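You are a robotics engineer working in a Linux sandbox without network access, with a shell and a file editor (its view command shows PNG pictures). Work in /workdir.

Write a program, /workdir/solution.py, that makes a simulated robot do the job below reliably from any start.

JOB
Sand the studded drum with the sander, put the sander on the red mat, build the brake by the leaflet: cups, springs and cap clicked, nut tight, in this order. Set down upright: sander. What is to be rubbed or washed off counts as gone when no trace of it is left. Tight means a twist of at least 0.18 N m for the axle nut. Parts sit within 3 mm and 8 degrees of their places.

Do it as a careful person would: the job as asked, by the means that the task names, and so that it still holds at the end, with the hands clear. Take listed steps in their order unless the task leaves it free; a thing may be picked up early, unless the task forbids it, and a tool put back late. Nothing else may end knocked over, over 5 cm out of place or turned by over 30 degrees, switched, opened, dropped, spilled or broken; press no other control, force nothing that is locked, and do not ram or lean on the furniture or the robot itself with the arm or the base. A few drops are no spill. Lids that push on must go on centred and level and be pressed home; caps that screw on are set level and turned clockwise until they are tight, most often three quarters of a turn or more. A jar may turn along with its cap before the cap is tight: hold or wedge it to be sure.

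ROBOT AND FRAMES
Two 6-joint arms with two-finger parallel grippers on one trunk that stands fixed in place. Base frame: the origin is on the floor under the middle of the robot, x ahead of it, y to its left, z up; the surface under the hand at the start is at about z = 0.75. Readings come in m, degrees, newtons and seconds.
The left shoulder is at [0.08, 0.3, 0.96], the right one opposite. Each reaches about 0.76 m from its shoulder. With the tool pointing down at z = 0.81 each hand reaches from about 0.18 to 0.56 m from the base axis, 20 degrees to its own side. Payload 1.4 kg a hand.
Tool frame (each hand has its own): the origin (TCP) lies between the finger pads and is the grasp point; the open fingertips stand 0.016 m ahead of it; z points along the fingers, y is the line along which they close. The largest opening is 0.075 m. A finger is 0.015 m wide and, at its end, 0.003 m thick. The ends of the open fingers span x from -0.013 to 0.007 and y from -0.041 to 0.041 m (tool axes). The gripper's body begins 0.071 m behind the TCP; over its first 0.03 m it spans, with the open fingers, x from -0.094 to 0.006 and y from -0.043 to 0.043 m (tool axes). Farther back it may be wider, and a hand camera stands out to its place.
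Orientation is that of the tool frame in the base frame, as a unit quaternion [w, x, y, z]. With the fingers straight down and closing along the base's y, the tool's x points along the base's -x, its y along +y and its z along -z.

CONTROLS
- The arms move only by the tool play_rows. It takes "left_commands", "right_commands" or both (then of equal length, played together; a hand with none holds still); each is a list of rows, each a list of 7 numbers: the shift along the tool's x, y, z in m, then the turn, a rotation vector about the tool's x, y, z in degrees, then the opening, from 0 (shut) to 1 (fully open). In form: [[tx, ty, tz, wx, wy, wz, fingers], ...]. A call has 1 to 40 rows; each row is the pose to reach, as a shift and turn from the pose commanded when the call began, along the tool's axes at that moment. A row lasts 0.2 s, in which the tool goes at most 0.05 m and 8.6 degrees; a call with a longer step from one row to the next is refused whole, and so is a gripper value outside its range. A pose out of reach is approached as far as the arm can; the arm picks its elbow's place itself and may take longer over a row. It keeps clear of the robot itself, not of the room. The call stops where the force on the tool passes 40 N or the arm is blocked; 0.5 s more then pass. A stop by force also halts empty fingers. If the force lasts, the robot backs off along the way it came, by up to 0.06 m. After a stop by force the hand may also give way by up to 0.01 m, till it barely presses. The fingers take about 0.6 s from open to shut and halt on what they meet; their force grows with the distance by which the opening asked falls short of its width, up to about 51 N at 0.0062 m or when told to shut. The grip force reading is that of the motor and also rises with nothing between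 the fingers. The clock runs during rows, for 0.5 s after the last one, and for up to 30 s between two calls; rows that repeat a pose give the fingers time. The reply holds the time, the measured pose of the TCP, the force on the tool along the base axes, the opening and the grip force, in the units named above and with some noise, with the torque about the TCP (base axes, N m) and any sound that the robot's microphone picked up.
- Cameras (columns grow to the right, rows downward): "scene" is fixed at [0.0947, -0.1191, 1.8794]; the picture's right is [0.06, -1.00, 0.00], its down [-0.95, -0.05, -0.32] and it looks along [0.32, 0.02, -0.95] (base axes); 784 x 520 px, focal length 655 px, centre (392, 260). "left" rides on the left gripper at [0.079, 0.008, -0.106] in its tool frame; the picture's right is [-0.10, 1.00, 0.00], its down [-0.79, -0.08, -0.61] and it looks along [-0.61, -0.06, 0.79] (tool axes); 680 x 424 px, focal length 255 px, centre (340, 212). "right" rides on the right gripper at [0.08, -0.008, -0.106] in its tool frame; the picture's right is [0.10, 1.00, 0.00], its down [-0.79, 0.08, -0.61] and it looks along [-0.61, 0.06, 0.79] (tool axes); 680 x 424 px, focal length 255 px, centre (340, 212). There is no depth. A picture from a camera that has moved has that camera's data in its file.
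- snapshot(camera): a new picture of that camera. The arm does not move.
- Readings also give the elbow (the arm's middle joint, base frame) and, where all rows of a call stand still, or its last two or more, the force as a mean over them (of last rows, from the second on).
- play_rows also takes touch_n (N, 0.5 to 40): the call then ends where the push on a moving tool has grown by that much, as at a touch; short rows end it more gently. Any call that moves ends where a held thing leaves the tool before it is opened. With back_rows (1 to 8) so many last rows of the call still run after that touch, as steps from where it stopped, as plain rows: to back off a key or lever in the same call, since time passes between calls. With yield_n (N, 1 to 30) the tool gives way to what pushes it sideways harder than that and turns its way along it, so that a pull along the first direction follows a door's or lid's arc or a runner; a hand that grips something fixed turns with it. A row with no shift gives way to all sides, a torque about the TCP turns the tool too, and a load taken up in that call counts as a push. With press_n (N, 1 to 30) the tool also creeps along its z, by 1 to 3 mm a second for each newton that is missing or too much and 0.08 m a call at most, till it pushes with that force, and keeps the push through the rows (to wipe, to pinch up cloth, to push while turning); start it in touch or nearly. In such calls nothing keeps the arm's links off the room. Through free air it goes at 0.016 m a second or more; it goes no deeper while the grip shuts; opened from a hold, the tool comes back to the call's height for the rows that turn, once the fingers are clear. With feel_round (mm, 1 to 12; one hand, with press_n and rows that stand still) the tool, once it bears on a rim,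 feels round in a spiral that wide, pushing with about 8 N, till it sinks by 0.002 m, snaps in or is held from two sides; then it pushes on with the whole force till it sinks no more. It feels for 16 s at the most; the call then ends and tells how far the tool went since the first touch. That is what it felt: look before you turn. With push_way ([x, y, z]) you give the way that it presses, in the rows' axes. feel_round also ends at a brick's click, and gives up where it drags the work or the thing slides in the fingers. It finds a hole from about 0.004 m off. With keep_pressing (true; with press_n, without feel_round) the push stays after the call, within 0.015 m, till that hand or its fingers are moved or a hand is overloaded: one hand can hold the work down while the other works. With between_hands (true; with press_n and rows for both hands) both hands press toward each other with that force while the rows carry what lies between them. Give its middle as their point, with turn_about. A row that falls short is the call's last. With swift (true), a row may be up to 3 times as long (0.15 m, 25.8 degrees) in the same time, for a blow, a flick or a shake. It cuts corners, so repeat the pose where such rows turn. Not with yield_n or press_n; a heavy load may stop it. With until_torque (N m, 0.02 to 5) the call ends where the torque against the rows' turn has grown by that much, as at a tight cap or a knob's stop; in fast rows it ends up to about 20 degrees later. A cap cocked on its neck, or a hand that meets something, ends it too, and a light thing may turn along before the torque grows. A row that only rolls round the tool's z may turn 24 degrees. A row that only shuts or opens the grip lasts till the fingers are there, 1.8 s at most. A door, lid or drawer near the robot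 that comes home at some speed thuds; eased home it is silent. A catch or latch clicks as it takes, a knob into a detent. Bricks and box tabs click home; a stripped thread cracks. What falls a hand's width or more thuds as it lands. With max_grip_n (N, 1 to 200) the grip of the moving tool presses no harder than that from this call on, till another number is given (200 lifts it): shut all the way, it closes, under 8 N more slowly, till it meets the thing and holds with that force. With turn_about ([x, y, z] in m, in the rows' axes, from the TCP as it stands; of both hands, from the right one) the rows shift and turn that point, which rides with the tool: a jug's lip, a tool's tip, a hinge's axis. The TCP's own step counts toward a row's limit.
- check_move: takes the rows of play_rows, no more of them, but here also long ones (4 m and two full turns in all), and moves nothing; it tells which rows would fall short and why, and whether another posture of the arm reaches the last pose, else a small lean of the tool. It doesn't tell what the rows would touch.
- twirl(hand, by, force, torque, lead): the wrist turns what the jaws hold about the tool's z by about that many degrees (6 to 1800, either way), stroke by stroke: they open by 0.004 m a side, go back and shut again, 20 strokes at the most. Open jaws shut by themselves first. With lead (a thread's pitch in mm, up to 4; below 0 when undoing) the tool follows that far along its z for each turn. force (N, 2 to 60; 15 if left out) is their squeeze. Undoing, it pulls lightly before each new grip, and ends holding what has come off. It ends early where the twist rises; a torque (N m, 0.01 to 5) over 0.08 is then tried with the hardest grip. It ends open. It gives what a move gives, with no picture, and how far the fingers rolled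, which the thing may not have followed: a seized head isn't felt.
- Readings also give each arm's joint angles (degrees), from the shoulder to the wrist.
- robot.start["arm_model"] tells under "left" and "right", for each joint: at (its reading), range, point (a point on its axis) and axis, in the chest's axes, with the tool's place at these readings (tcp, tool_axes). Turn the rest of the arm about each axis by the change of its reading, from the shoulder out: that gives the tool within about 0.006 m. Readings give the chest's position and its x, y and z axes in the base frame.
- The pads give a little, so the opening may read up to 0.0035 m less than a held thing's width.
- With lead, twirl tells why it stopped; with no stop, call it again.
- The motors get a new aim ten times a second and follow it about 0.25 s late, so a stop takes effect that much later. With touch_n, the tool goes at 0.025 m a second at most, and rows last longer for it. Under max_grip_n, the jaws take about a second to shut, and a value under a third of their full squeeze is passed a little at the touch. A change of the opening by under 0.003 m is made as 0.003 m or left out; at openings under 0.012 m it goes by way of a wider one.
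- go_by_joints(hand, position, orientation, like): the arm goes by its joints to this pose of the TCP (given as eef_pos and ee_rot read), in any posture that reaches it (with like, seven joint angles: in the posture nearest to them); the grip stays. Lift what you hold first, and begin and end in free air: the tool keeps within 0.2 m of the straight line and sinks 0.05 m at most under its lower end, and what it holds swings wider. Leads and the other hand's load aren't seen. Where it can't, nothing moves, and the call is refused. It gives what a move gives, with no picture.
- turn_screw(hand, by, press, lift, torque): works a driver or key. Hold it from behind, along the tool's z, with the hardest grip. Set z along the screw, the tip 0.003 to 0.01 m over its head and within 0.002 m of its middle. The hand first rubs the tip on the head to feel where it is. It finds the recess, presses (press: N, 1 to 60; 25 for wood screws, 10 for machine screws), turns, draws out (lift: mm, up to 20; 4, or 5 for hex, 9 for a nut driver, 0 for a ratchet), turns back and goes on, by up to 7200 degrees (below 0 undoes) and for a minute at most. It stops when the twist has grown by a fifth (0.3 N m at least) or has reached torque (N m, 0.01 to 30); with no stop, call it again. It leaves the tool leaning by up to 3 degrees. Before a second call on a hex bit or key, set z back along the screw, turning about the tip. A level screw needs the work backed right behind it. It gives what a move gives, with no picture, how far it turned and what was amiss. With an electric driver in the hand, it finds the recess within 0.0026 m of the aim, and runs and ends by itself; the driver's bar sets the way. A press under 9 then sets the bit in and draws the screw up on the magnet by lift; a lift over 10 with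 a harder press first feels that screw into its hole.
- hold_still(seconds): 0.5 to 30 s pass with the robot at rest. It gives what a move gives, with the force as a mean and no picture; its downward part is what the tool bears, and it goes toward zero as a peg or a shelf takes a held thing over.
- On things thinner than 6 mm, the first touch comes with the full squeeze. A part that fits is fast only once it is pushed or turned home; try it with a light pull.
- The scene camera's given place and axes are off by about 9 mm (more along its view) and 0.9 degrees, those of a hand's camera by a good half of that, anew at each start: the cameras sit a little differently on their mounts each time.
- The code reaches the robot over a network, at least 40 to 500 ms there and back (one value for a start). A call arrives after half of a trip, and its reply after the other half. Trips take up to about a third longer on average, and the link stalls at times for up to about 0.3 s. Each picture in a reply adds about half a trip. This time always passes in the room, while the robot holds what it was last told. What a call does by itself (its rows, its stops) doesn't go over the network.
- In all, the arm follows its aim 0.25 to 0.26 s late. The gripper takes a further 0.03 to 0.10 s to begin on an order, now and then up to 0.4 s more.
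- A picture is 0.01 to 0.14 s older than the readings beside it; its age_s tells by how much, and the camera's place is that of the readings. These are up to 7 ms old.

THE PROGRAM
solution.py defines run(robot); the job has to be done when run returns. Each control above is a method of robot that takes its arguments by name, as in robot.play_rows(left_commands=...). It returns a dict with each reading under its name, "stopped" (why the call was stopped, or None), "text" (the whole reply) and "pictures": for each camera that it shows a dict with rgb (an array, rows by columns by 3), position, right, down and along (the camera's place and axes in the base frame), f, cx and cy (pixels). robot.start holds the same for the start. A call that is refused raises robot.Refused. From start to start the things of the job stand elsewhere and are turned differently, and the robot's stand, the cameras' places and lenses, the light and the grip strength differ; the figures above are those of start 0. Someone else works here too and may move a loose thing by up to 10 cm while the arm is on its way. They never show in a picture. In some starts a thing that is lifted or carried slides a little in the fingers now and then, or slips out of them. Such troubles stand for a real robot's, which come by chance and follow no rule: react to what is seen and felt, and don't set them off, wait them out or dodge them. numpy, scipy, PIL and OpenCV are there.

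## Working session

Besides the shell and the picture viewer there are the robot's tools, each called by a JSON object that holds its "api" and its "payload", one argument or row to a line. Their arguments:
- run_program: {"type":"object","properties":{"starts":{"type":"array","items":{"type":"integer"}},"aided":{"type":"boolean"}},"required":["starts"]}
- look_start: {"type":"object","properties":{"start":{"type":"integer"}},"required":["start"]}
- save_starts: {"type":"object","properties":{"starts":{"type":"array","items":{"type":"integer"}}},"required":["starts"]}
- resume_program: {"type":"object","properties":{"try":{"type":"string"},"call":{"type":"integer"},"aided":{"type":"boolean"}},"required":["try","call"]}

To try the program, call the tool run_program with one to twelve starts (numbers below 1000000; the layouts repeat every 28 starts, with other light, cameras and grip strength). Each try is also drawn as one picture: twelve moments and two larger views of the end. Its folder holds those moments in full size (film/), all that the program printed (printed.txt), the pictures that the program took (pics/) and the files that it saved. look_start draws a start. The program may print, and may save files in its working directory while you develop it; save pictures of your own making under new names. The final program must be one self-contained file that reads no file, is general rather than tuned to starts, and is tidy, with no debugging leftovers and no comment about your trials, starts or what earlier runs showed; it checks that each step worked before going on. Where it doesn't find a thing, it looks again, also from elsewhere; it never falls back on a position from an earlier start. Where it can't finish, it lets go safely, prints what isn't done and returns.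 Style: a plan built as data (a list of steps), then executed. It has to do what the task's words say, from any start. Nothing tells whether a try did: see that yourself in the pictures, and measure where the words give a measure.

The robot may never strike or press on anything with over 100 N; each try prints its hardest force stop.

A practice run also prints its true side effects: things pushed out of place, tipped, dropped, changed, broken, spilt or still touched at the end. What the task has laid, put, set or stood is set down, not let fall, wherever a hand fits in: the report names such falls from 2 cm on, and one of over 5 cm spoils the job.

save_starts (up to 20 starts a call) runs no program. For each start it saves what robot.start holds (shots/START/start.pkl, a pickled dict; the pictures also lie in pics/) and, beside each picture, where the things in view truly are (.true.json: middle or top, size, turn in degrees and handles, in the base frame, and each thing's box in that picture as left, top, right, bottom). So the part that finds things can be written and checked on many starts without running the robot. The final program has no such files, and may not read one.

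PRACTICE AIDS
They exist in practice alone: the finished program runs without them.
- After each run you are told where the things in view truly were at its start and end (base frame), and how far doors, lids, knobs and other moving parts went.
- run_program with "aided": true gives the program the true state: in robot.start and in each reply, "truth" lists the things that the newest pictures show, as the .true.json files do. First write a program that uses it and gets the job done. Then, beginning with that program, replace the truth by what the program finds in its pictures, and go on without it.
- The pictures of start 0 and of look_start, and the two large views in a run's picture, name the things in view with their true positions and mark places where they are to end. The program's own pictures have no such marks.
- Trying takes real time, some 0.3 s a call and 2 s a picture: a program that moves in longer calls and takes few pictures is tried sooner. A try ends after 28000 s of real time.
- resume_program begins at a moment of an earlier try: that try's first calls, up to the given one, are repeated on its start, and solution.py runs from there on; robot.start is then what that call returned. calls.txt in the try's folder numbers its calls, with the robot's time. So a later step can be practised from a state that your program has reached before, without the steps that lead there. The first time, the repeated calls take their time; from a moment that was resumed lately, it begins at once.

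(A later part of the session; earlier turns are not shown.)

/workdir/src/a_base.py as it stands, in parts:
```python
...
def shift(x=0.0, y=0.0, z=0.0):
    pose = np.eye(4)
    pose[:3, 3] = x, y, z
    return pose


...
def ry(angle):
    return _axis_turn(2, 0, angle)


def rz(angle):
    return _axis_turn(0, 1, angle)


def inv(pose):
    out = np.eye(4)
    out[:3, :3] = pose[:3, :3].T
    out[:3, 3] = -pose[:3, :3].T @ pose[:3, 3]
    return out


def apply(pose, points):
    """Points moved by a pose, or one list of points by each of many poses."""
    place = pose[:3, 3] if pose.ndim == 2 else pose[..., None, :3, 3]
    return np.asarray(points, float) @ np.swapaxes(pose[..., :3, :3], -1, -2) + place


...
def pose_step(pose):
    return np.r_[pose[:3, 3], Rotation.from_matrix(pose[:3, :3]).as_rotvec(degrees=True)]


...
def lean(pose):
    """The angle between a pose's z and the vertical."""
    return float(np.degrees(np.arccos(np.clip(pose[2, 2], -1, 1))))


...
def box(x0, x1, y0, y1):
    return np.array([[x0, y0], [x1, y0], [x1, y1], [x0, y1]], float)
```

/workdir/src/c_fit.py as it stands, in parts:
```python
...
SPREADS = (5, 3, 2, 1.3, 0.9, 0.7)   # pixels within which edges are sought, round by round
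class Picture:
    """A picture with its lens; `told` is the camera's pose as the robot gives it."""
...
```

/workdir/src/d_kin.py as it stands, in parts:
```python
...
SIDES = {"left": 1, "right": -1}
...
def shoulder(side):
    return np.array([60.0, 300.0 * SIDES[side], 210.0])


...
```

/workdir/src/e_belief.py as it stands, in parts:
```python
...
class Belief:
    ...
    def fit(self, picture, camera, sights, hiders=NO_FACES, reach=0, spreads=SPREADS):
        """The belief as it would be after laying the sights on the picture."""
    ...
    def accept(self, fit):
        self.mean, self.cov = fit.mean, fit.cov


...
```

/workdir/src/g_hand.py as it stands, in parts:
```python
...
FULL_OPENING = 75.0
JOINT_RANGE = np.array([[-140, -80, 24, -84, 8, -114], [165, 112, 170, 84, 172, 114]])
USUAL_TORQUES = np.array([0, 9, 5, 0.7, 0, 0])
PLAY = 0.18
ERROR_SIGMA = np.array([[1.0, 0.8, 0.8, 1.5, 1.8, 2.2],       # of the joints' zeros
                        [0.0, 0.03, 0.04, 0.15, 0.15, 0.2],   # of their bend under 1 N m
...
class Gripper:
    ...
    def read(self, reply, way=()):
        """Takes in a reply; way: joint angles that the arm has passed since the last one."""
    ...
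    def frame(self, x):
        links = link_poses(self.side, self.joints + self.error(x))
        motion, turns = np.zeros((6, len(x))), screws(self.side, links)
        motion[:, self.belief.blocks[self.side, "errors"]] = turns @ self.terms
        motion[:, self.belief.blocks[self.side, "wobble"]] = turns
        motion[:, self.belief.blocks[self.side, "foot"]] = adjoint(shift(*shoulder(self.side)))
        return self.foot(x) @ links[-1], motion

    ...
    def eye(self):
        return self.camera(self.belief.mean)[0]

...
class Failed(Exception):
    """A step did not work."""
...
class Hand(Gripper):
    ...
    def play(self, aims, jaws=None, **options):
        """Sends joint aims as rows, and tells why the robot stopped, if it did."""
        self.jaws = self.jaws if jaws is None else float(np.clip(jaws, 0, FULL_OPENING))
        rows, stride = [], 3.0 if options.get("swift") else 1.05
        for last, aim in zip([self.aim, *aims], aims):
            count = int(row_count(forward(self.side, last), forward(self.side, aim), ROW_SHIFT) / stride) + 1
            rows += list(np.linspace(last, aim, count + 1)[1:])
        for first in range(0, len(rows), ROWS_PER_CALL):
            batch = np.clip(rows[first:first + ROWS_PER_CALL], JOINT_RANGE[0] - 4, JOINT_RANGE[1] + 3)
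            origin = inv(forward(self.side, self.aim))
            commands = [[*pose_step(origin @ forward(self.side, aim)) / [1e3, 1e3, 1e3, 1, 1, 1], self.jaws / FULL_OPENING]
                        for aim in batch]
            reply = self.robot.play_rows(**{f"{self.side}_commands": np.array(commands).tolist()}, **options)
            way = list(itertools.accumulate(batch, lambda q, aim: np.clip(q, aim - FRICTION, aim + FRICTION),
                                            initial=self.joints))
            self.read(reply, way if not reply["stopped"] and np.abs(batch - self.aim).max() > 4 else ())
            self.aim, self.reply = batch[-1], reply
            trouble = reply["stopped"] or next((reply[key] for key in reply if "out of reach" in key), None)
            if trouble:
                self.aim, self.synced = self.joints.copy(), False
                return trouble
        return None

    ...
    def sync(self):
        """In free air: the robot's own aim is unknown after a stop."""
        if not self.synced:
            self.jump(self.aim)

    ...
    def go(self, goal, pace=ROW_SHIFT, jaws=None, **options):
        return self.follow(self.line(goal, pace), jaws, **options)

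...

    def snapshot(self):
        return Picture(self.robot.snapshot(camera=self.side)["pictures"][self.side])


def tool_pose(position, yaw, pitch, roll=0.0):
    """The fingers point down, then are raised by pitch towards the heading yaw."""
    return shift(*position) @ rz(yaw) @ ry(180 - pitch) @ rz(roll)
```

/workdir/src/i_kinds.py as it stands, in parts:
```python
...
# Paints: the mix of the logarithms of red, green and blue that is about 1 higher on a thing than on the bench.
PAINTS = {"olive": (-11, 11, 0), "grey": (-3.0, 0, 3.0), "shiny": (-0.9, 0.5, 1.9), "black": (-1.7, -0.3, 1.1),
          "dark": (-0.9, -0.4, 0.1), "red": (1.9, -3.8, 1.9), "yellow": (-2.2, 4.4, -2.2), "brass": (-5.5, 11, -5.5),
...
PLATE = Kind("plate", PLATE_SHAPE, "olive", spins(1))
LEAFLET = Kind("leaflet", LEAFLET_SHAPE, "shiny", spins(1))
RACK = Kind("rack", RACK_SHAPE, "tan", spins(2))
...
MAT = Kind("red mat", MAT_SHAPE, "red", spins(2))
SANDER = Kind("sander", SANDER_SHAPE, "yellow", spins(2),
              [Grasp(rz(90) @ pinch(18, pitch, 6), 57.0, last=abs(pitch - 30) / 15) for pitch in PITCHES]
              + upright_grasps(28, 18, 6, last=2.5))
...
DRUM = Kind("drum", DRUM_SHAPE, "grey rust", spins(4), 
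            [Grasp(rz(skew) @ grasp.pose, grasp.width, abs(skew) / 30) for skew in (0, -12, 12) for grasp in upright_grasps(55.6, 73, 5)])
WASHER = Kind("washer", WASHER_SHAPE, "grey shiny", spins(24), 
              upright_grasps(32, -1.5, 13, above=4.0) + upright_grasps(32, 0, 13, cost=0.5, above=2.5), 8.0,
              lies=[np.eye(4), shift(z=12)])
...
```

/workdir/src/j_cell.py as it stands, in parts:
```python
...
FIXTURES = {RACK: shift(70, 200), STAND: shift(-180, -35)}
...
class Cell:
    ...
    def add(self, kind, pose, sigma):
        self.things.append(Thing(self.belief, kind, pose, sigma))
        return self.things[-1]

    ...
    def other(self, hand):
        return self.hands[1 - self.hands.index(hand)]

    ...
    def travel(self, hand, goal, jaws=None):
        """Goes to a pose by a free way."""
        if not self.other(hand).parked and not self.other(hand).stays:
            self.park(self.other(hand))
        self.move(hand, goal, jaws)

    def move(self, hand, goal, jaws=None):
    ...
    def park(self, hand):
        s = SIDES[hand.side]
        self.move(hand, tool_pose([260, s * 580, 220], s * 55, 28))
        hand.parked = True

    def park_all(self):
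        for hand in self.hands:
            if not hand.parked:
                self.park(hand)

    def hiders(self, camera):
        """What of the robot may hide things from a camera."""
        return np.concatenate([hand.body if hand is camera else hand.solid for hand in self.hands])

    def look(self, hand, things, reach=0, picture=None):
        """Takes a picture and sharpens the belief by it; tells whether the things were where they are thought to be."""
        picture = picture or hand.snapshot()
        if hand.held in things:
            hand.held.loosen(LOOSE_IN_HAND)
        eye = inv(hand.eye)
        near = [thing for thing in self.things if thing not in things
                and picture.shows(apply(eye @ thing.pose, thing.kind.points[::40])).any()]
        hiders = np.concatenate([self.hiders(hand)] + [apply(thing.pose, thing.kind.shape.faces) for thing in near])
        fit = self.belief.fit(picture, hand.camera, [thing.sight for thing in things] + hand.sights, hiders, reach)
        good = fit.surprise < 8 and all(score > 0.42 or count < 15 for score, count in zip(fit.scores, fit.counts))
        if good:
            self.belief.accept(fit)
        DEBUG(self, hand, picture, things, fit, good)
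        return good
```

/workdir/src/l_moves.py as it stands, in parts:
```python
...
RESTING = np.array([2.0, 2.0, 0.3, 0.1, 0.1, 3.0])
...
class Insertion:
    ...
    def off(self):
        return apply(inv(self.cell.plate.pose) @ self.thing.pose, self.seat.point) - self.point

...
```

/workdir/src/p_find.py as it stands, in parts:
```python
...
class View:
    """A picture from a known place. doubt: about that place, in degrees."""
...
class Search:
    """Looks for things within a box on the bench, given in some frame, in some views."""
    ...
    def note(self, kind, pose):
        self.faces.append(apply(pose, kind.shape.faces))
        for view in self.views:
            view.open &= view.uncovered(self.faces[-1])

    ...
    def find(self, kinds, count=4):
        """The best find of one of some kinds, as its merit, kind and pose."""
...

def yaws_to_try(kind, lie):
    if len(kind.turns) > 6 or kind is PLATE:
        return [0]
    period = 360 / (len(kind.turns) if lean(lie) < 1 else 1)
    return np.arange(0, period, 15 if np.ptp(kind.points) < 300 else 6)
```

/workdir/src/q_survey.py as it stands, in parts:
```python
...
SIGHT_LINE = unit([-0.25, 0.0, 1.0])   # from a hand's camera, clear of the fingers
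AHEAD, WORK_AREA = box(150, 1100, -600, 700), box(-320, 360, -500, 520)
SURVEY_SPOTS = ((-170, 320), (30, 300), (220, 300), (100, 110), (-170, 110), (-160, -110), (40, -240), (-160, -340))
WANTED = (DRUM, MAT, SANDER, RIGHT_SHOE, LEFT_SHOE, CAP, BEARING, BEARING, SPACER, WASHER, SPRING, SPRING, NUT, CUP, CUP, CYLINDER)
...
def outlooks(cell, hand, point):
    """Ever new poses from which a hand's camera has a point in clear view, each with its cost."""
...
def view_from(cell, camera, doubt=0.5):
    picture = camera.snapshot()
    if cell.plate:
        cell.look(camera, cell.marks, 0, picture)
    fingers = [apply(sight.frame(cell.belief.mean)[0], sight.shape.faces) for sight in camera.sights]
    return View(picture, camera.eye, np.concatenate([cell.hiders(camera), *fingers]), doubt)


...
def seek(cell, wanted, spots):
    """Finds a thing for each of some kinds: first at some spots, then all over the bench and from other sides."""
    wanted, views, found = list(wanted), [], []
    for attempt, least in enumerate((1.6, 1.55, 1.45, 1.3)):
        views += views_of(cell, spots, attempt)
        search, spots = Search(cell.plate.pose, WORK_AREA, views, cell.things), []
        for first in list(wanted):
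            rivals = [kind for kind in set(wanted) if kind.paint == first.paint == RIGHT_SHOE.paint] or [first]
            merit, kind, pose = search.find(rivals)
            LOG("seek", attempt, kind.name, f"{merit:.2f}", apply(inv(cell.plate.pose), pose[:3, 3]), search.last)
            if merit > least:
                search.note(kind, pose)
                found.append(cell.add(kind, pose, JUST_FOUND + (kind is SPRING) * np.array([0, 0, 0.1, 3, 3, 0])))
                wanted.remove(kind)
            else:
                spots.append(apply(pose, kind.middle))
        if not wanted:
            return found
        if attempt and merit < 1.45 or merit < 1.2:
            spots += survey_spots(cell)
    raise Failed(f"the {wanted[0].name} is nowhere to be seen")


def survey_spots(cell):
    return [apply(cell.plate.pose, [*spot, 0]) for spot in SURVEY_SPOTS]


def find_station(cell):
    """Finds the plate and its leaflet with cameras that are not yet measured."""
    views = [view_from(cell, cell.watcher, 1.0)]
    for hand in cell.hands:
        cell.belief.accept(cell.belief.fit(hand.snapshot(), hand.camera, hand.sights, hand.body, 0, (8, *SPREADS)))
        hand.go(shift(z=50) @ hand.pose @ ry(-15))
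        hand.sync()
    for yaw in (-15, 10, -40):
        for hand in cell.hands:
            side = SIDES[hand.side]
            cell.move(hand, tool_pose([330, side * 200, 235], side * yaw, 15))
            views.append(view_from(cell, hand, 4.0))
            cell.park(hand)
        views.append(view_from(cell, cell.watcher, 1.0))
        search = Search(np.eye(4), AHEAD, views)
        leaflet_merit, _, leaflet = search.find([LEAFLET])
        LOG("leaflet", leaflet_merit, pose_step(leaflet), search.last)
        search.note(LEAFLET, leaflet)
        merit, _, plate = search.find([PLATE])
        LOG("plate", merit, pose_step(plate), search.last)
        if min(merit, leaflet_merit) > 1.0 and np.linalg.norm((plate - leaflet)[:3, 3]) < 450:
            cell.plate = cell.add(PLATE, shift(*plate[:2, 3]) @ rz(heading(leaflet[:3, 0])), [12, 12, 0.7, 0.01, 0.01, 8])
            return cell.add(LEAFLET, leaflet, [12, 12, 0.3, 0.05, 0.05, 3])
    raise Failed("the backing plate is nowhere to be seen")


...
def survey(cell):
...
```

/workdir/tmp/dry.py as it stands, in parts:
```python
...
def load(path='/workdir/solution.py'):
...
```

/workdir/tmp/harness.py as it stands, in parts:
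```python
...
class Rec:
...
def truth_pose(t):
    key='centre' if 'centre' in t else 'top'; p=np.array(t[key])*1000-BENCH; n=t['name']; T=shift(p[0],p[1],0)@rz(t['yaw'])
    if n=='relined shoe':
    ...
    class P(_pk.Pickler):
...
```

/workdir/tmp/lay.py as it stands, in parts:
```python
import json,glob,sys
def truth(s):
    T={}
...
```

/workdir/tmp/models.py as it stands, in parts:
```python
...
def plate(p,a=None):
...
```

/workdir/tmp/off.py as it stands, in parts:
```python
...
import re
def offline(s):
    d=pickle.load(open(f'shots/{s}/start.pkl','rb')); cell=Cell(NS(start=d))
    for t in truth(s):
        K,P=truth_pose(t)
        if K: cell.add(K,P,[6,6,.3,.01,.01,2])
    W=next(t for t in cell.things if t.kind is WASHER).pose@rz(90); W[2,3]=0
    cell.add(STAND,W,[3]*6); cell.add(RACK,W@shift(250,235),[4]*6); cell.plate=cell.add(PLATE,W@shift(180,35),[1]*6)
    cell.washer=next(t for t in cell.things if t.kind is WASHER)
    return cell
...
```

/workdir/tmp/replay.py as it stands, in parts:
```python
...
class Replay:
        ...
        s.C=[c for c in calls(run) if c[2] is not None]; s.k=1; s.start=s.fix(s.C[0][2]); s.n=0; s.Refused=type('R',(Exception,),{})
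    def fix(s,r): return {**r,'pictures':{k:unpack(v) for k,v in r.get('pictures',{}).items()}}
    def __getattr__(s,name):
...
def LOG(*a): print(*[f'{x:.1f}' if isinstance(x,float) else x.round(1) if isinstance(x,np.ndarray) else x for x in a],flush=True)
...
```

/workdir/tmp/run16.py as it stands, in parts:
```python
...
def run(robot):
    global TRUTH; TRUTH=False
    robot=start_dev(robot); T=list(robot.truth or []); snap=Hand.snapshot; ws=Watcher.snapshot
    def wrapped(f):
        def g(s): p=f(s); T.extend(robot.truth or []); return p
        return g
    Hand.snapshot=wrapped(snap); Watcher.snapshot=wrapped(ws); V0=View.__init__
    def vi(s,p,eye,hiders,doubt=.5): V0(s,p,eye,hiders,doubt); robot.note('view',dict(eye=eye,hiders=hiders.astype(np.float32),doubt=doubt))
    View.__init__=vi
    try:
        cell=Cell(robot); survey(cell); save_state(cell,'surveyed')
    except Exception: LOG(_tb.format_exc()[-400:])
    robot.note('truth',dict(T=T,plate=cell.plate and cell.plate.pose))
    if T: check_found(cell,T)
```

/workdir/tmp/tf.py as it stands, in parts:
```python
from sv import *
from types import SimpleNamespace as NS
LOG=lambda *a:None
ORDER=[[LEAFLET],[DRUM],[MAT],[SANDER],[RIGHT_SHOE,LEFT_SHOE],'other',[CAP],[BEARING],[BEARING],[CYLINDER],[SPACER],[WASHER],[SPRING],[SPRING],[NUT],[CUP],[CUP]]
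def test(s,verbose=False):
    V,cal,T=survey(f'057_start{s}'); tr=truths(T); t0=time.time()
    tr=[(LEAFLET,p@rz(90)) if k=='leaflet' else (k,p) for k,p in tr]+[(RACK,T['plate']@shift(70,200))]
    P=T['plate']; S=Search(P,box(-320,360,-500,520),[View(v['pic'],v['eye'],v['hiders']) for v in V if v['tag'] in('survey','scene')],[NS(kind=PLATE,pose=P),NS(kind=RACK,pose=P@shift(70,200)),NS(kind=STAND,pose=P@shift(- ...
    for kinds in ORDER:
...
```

View /workdir/tmp/m1.png

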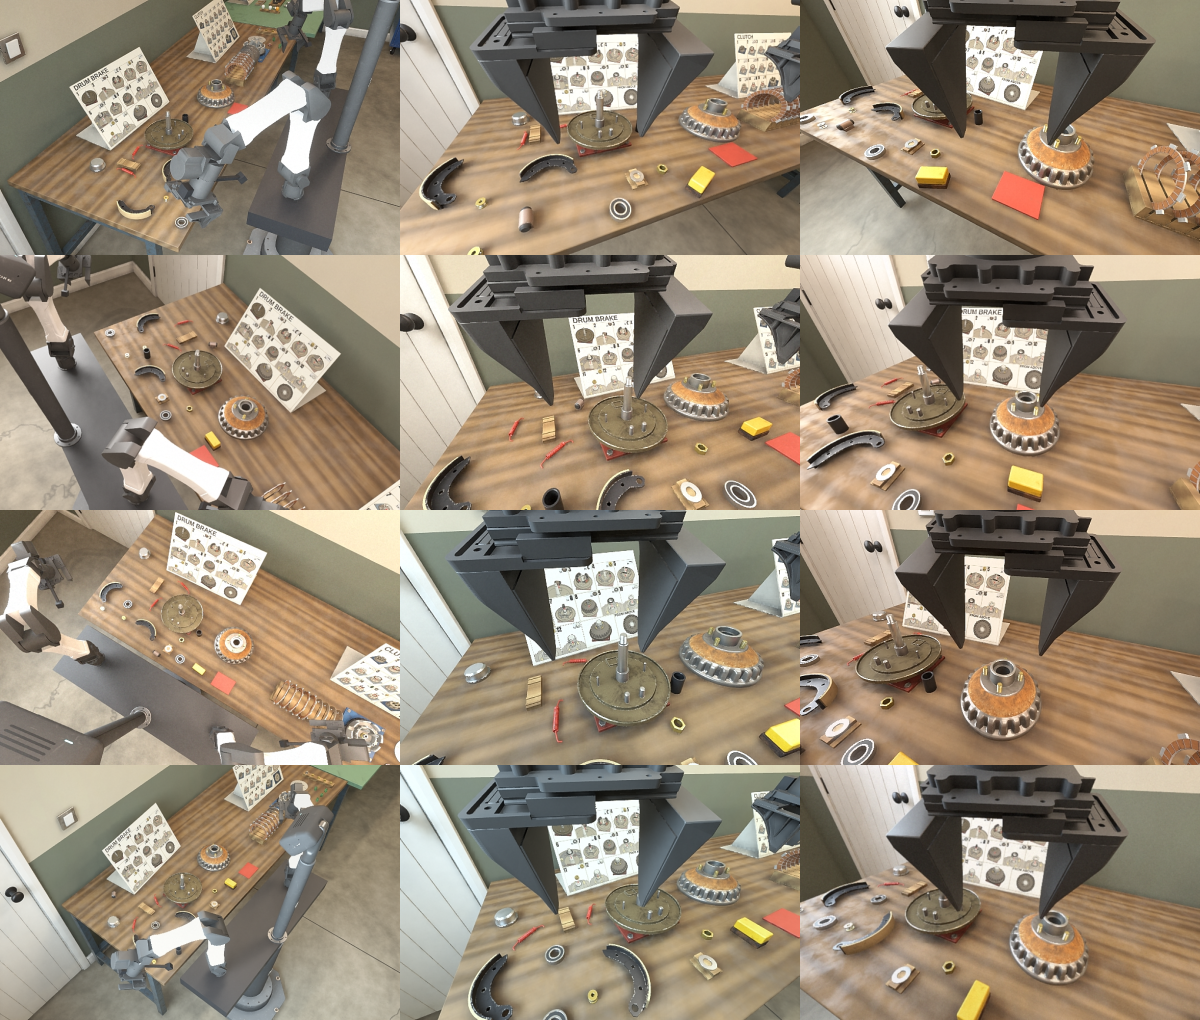

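```bash
cd /workdir && tmp/e <<'E'
sub('src/i_kinds.py','"olive": (-11, 11, 0)','"olive": (-10.8, 24.7, -14.8), "white": (0.5, 0.6, 0.9)')
sub('src/i_kinds.py','LEAFLET_SHAPE, "shiny"','LEAFLET_SHAPE, "white"')
cut('src/p_find.py','def yaws_to_try',None,'''def yaws_to_try(kind, lie):
    if len(kind.turns) > 6 or kind is PLATE:
        return [0]
    if kind is LEAFLET:
        return np.arange(-66, 67, 6)   # it faces the robot
    return np.arange(0, 360 / (len(kind.turns) if lean(lie) < 1 else 1), 15)
''')
open('tmp/tp.py','w').write('''from sv import *
for s in eval(sys.argv[1]):
    V,cal,T=survey(f'057_start{s}'); P=T['plate']; t0=time.time()
    views=[View(v['pic'],v['eye'],v['hiders'],1.0 if v['side']=='scene' else 4.0) for v in V if v['tag'] in ('start','outlook','parked')]
    S=Search(np.eye(4),box(200,1000,-500,600),views); m,_,p=S.find([PLATE],8); a=S.last
    S=Search(shift(*p[:2,3]),box(-100,450,-400,400),views); S.note(PLATE,p); m2,_,l=S.find([LEAFLET],6)
    print(s,f'{time.time()-t0:.0f}s {m:.2f}',(p-P)[:2,3].round(),a,f'{m2:.2f}',pose_step(inv(P)@l)[[0,1,5]].round(),S.last,flush=True)
''')
E
export OMP_NUM_THREADS=1; (python tmp/tp.py "STARTS[:6]" & python tmp/tp.py "STARTS[6:]"; wait)
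```

```text
13 2s 1.68 [-4. 10.] [(0.42, 0.63), (0.26, 0.12), (0.27, 0.11)] 1.69 [260.  -3.   4.] [(0.28, 0.7), (0.34, 0.26), (0.28, 0.24)]
1 3s 1.46 [ 6. 22.] [(0.34, 0.56), (0.22, 0.21), (0.28, 0.17)] 0.94 [393.  21.   2.] [(0.37, 0.28), (0.28, 0.31), (0.31, 0.18)]
16 2s 1.61 [ 0. -1.] [(0.35, 0.63), (0.32, 0.13), (0.25, 0.15)] 1.14 [278. -34.  -2.] [(0.41, 0.37), (0.32, 0.37), (0.29, 0.37)]
5 2s 1.59 [-4. -6.] [(0.38, 0.6), (0.24, 0.11), (0.25, 0.08)] 0.83 [338. -42.   4.] [(0.43, 0.2), (0.29, 0.24), (0.3, 0.21)]
19 2s 1.51 [ 7. -1.] [(0.34, 0.58), (0.22, 0.17), (0.31, 0.11)] 1.54 [ 277. -129.  -14.] [(0.43, 0.56), (0.29, 0.34), (0.32, 0.21)]
8 4s 1.39 [0. 1.] [(0.27, 0.56), (0.24, 0.23), (0.21, 0.19)] 1.78 [314. -99.   4.] [(0.36, 0.71), (0.34, 0.44), (0.26, 0.34)]
25 3s 1.55 [18.  6.] [(0.33, 0.61), (0.32, 0.2), (0.21, 0.23)] 1.97 [ 341. -134.   -3.] [(0.48, 0.75), (0.31, 0.41), (0.33, 0.24)]
22 3s 1.17 [7. 3.] [(0.25, 0.46), (0.23, 0.28), (0.25, 0.24)] 1.90 [317. -17.  -1.] [(0.37, 0.77), (0.41, 0.2), (0.32, 0.24)]
26 3s 1.62 [ 8. -3.] [(0.34, 0.64), (0.21, 0.23), (0.26, 0.19)] 1.67 [249.  -7.   3.] [(0.31, 0.68), (0.33, 0.26), (0.27, 0.28)]
4 4s 1.55 [ 7. -7.] [(0.27, 0.64), (0.24, 0.3), (0.24, 0.23)] 1.76 [266. -66.  -7.] [(0.3, 0.73), (0.34, 0.27), (0.26, 0.26)]
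9 4s 1.47 [ 0. -2.] [(0.25, 0.61), (0.19, 0.19), (0.3, 0.12)] 1.62 [306. -56.   2.] [(0.38, 0.62), (0.27, 0.44), (0.23, 0.38)]
10 2s 1.69 [-3. 13.] [(0.4, 0.65), (0.35, 0.09), (0.24, 0.1)] 1.56 [ 263. -127.    5.] [(0.27, 0.64), (0.38, 0.32), (0.29, 0.2)]
```

```bash
cd /workdir && tmp/e <<'E'
cut('src/q_survey.py','def find_station',None,'''def find_plate(cell):
    """Finds the plate with cameras that are not yet measured."""
    views = [view_from(cell, cell.watcher, 1.0)]
    for hand in cell.hands:
        cell.belief.accept(cell.belief.fit(hand.snapshot(), hand.camera, hand.sights, hand.body, 0, (8, *SPREADS)))
        hand.go(shift(z=max(185 - hand.pose[2, 3], 0)) @ hand.pose @ ry(-15))
        hand.sync()
    for yaw in (-15, 10, -40):
        for hand in cell.hands:
            side = SIDES[hand.side]
            cell.move(hand, tool_pose([330, side * 200, 235], side * yaw, 15))
            views.append(view_from(cell, hand, 4.0))
            cell.park(hand)
        views.append(view_from(cell, cell.watcher, 1.0))
        search = Search(np.eye(4), AHEAD, views)
        merit, _, pose = search.find([PLATE], 8)
        LOG("plate", merit, pose_step(pose), search.last)
        if merit > 1.1:
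            return cell.add(PLATE, shift(*pose[:2, 3]), [15, 15, 0.7, 0.01, 0.01, 6])
    raise Failed("the backing plate is nowhere to be seen")


def turn_plate(cell, hand, picture):
    """Turns the plate's pose to where its pins fit a picture best."""
    base = shift(*cell.plate.base[:2, 3])

    def merit(yaw):
        cell.plate.base = base @ rz(yaw)
        return cell.belief.fit(picture, hand.camera, [cell.plate.sight], hand.solid, 60, (12, 8, *SPREADS)).scores[0]

    cell.plate.base = base @ rz(max(range(-60, 61, 10), key=merit))


def measure_hand(cell, hand, first):
    """Looks at the plate from several sides, which shows the arm's and the camera's errors."""
    good = 0
    for _, pose in itertools.islice(outlooks(cell, hand, apply(cell.plate.pose, [0, 0, 60])), 12):
        with contextlib.suppress(NoWay):
            cell.travel(hand, pose)
            picture = hand.snapshot()
            if first and not good:
                turn_plate(cell, hand, picture)
            good += cell.look(hand, [cell.plate], 60 if good < 3 else 10, picture, 0.53, (12, 8, *SPREADS))
        if good == 5:
            return
    raise Failed(f"the {hand.side} hand cannot make out the backing plate")


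def survey(cell):
    cell.plate = find_plate(cell)
    nearer = min(cell.hands, key=lambda hand: np.linalg.norm(cell.plate.pose[:3, 3] - shoulder(hand.side)))
    measure_hand(cell, nearer, True)
    measure_hand(cell, cell.other(nearer), False)
    cell.park_all()
    cell.look(cell.watcher, [cell.plate], 24)
    for kind, pose in FIXTURES.items():
        cell.add(kind, cell.plate.pose @ pose, RESTING)
    seek(cell, [LEAFLET], apply(cell.plate.pose, [(30, 120, 60), (30, -120, 60)]))
    seek(cell, WANTED, survey_spots(cell))
''')
sub('src/q_survey.py','(1.6, 1.55, 1.45, 1.3)','(1.6, 1.5, 1.35, 1.1)')
sub('src/q_survey.py','box(150, 1100, -600, 700)','box(200, 1000, -500, 600)')
sub('src/q_survey.py','''        if attempt and merit < 1.45 or merit < 1.2:
            spots += survey_spots(cell)
''','''        if attempt and LEAFLET not in wanted:
            spots += survey_spots(cell)
''')
sub('src/q_survey.py','spots.append(apply(pose, kind.middle))','spots += [apply(pose, kind.middle)] if kind is not LEAFLET else survey_spots(cell)[4:6]')
sub('src/j_cell.py','reach=0, picture=None):','reach=0, picture=None, least=0.42, spreads=SPREADS):')
sub('src/j_cell.py','hiders, reach)','hiders, reach, spreads)')
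sub('src/j_cell.py','score > 0.42 or','score > least or')
sub('src/g_hand.py','[165, 112, 170','[80, 112, 170')
sub('tmp/run16.py','if T: check','if T and cell.plate: check')
E
tmp/e <<'E'
from replay import *
for run in ('058_start4','058_start13'):
    R=Replay(run); cell=Cell(R)
    def D(cell,hand,pic,things,fit,good):
        b=cell.belief; P=cell.plate; B=b.blocks
        print(R.n,hand.side,f'{fit.scores[0]:.2f} s{fit.surprise:.1f}',good,pose_step(P.frame(fit.mean)[0])[[0,1,2,5]].round(1),fit.mean[B[hand.side,'errors']][:6].round(1) if hand.side!='scene' else '')
    tools.DEBUG=D
    tools.outlooks=lambda c,h,p: itertools.repeat((0,None)); Cell.travel=lambda c,h,p,j=None: None
    def snap(s):
        while not(R.C[R.k][0]=='snapshot' and R.C[R.k][1]['camera']==s.side): R.k+=1
        r=R.fix(R.C[R.k][2]); j=R.k; R.k+=1; R.n=j
        while R.C[j][0]!='play_rows': j-=1
        for h in cell.hands: h.read(R.C[j][2])
        return Picture(r['pictures'][s.side])
    Hand.snapshot=snap; R.k=29 if run[-1]=='4' else 15
    cell.plate=cell.add(PLATE,shift(*((602,104) if run[-1]=='4' else (447,122))),[15,15,.7,.01,.01,6])
    for h in cell.hands: cell.belief.accept(cell.belief.fit(Picture(R.start['pictures'][h.side]),h.camera,h.sights,h.body,0,(8,*SPREADS)))
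    t0=time.time(); measure_hand(cell,cell.hands[0],True); measure_hand(cell,cell.hands[1],False); print(time.time()-t0)
E
```

```text
30 left 0.67 s3.0 True [587.8 113.3  -0.1  -0.6] [-0.1  0.1  0.2  2.2 -1.1  2.2]
32 left 0.63 s2.3 True [587.4 113.6  -0.    0.2] [-0.1  0.2  0.4  2.  -1.1  3.2]
34 left 0.62 s1.6 True [587.  113.4  -0.   -0. ] [-0.1  0.1  0.6  2.  -1.2  3. ]
36 left 0.62 s1.2 True [587.2 113.4  -0.    0. ] [-0.1  0.3  0.5  2.  -1.2  3.1]
38 left 0.65 s2.4 True [587.5 113.1  -0.1   0.1] [-0.1  0.4  0.4  2.  -1.2  3.1]
41 right 0.67 s4.0 True [583.9 111.5  -0.2  -0.3] [-1.2  0.3  0.7  4.4 -1.  -3.6]
43 right 0.66 s2.5 True [583.5 111.2   0.   -0.4] [-1.2  0.4  0.   5.1 -1.3 -3.6]
45 right 0.67 s2.1 True [583.7 111.8   0.1  -0.4] [-1.1  0.6 -0.2  5.1 -1.1 -3.5]
47 right 0.67 s1.9 True [583.6 111.9   0.1  -0.4] [-1.2  0.6 -0.2  5.1 -1.4 -3.3]
49 right 0.61 s1.8 True [583.8 112.3   0.1  -0.4] [-1.1  0.6 -0.4  5.2 -1.4 -3.4]
11.000854253768921
16 left 0.71 s1.2 True [447.4 125.5  -0.   -1.9] [ 0.1  0.1  0.1  0.3  1.7 -0.4]
18 left 0.68 s2.9 True [446.7 125.3  -0.   -0.1] [0.1 0.1 0.4 0.  2.2 1.4]
20 left 0.65 s2.0 True [447.5 124.7   0.    0.5] [ 0.1  0.4 -0.1  0.2  2.3  1.8]
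22 left 0.77 s2.3 True [447.5 124.6   0.1   0.5] [ 0.1  0.3 -0.1  0.3  2.3  1.9]
24 left 0.67 s1.5 True [447.5 124.6   0.1   0.5] [ 0.1  0.3 -0.1  0.3  2.2  1.9]
27 right 0.65 s1.6 True [447.7 122.4   0.1   0.4] [ 0.7  0.1 -0.1 -0.6  1.2  0.1]
29 right 0.64 s2.1 True [447.  122.3   0.1   0.2] [ 0.7  0.3 -0.  -0.7  0.8  0.7]
31 right 0.68 s1.3 True [447.1 122.2   0.1   0.3] [ 0.6  0.2  0.3 -1.   0.8  0.7]
33 right 0.63 s1.4 True [447.1 122.2   0.    0.3] [ 0.6  0.3  0.3 -1.   0.8  0.7]
35 right 0.67 s2.7 True [447.3 122.8   0.    0.3] [ 0.6  0.5  0.  -1.   0.6  0.8]
11.2131507396698
```

```bash
cd /workdir && tmp/e <<'E'
sub('src/g_hand.py','[[1.0, 0.8, 0.8, 1.5, 1.8, 2.2],','[[1.0, 0.8, 0.8, 2.2, 1.8, 2.2],')
cut('tmp/off.py','def offline','LOG=','''LEAF=json.load(open('tmp/leaflets.json')) if os.path.exists('tmp/leaflets.json') else {}
def offline(s):
    d=pickle.load(open(f'shots/{s}/start.pkl','rb')); cell=Cell(NS(start=d)); cell.d=d
    for t in truth(s)+(truth(s+28) if s<12 else truth(s-28) if s>=28 else []):
        K,P=truth_pose(t)
        if K and not any(o.kind is K and np.linalg.norm((o.pose-P)[:3,3])<9 for o in cell.things): cell.add(K,P,[.5,.5,.3,.01,.01,.5])
    W=next(t for t in cell.things if t.kind is WASHER).pose@rz(90); W[2,3]=0
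    cell.plate=cell.add(PLATE,W@shift(180,35),[.5]*3+[.01]*3)
    for K,p in FIXTURES.items(): cell.add(K,cell.plate.pose@p,[1]*6)
    if str(s%28) in LEAF: x,y,a=LEAF[str(s%28)]; cell.add(LEAFLET,cell.plate.pose@shift(x,y)@rz(a),[1]*6)
    return cell
''')
E
rm -f tmp/leaflets.json; tmp/e <<'E'
from off import *
tools.DEBUG=lambda *a:None
out={}
for s in range(28):
    views=[]
    for s2 in ([s,s+28] if s<12 else [s]):
        cell=offline(s2); pic=Picture(cell.d['pictures']['scene']); T=[cell.plate]+[t for t in cell.things if t.kind in (DRUM,MAT,SANDER)]
        g=cell.look(cell.watcher,T,24,pic,0.2)
        views.append(View(pic,cell.watcher.eye,cell.hiders(None),0.5))
    P=cell.plate.pose; S=Search(P,box(-100,450,-400,400),views,[cell.plate]); m,_,l=S.find([LEAFLET],8)
    out[s]=pose_step(inv(P)@l)[[0,1,5]].round().tolist(); print(s,f'{m:.1f}',out[s],len(cell.things),end=' | ',flush=True)
json.dump(out,open('tmp/leaflets.json','w'))
E
```

```text
0 1.9 [245.0, -128.0, -4.0] 19 | 1 1.7 [300.0, -38.0, 6.0] 19 | 2 1.0 [242.0, 13.0, -2.0] 19 | 3 1.7 [308.0, 6.0, -2.0] 19 | 4 1.8 [263.0, -63.0, -7.0] 19 | 5 1.2 [267.0, 6.0, 0.0] 19 | 6 1.6 [299.0, -114.0, -9.0] 19 | 7 1.3 [262.0, -149.0, 4.0] 19 | 8 1.0 [358.0, -19.0, -0.0] 19 | 9 1.3 [334.0, -24.0, 5.0] 19 | 10 0.9 [361.0, -61.0, -0.0] 19 | 11 1.2 [349.0, -77.0, -1.0] 19 | 12 1.9 [264.0, -98.0, -3.0] 18 | 13 0.7 [206.0, 96.0, -44.0] 19 | 14 1.3 [357.0, -17.0, 0.0] 19 | 15 0.8 [363.0, -60.0, 3.0] 18 | 16 1.2 [237.0, -49.0, -7.0] 19 | 17 1.3 [244.0, 78.0, -3.0] 19 | 18 1.2 [262.0, -54.0, 0.0] 19 | 19 1.3 [232.0, -154.0, -13.0] 19 | 20 1.8 [258.0, -3.0, -2.0] 18 | 21 1.6 [289.0, -70.0, 4.0] 19 | 22 1.9 [310.0, -11.0, -0.0] 19 | 23 1.8 [257.0, -106.0, -6.0] 19 | 24 1.2 [392.0, 205.0, -62.0] 19 | 25 1.5 [315.0, -132.0, -3.0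] 19 | 26 0.8 [334.0, 207.0, -48.0] 19 | 27 0.9 [226.0, 180.0, -0.0] 19 | 
```

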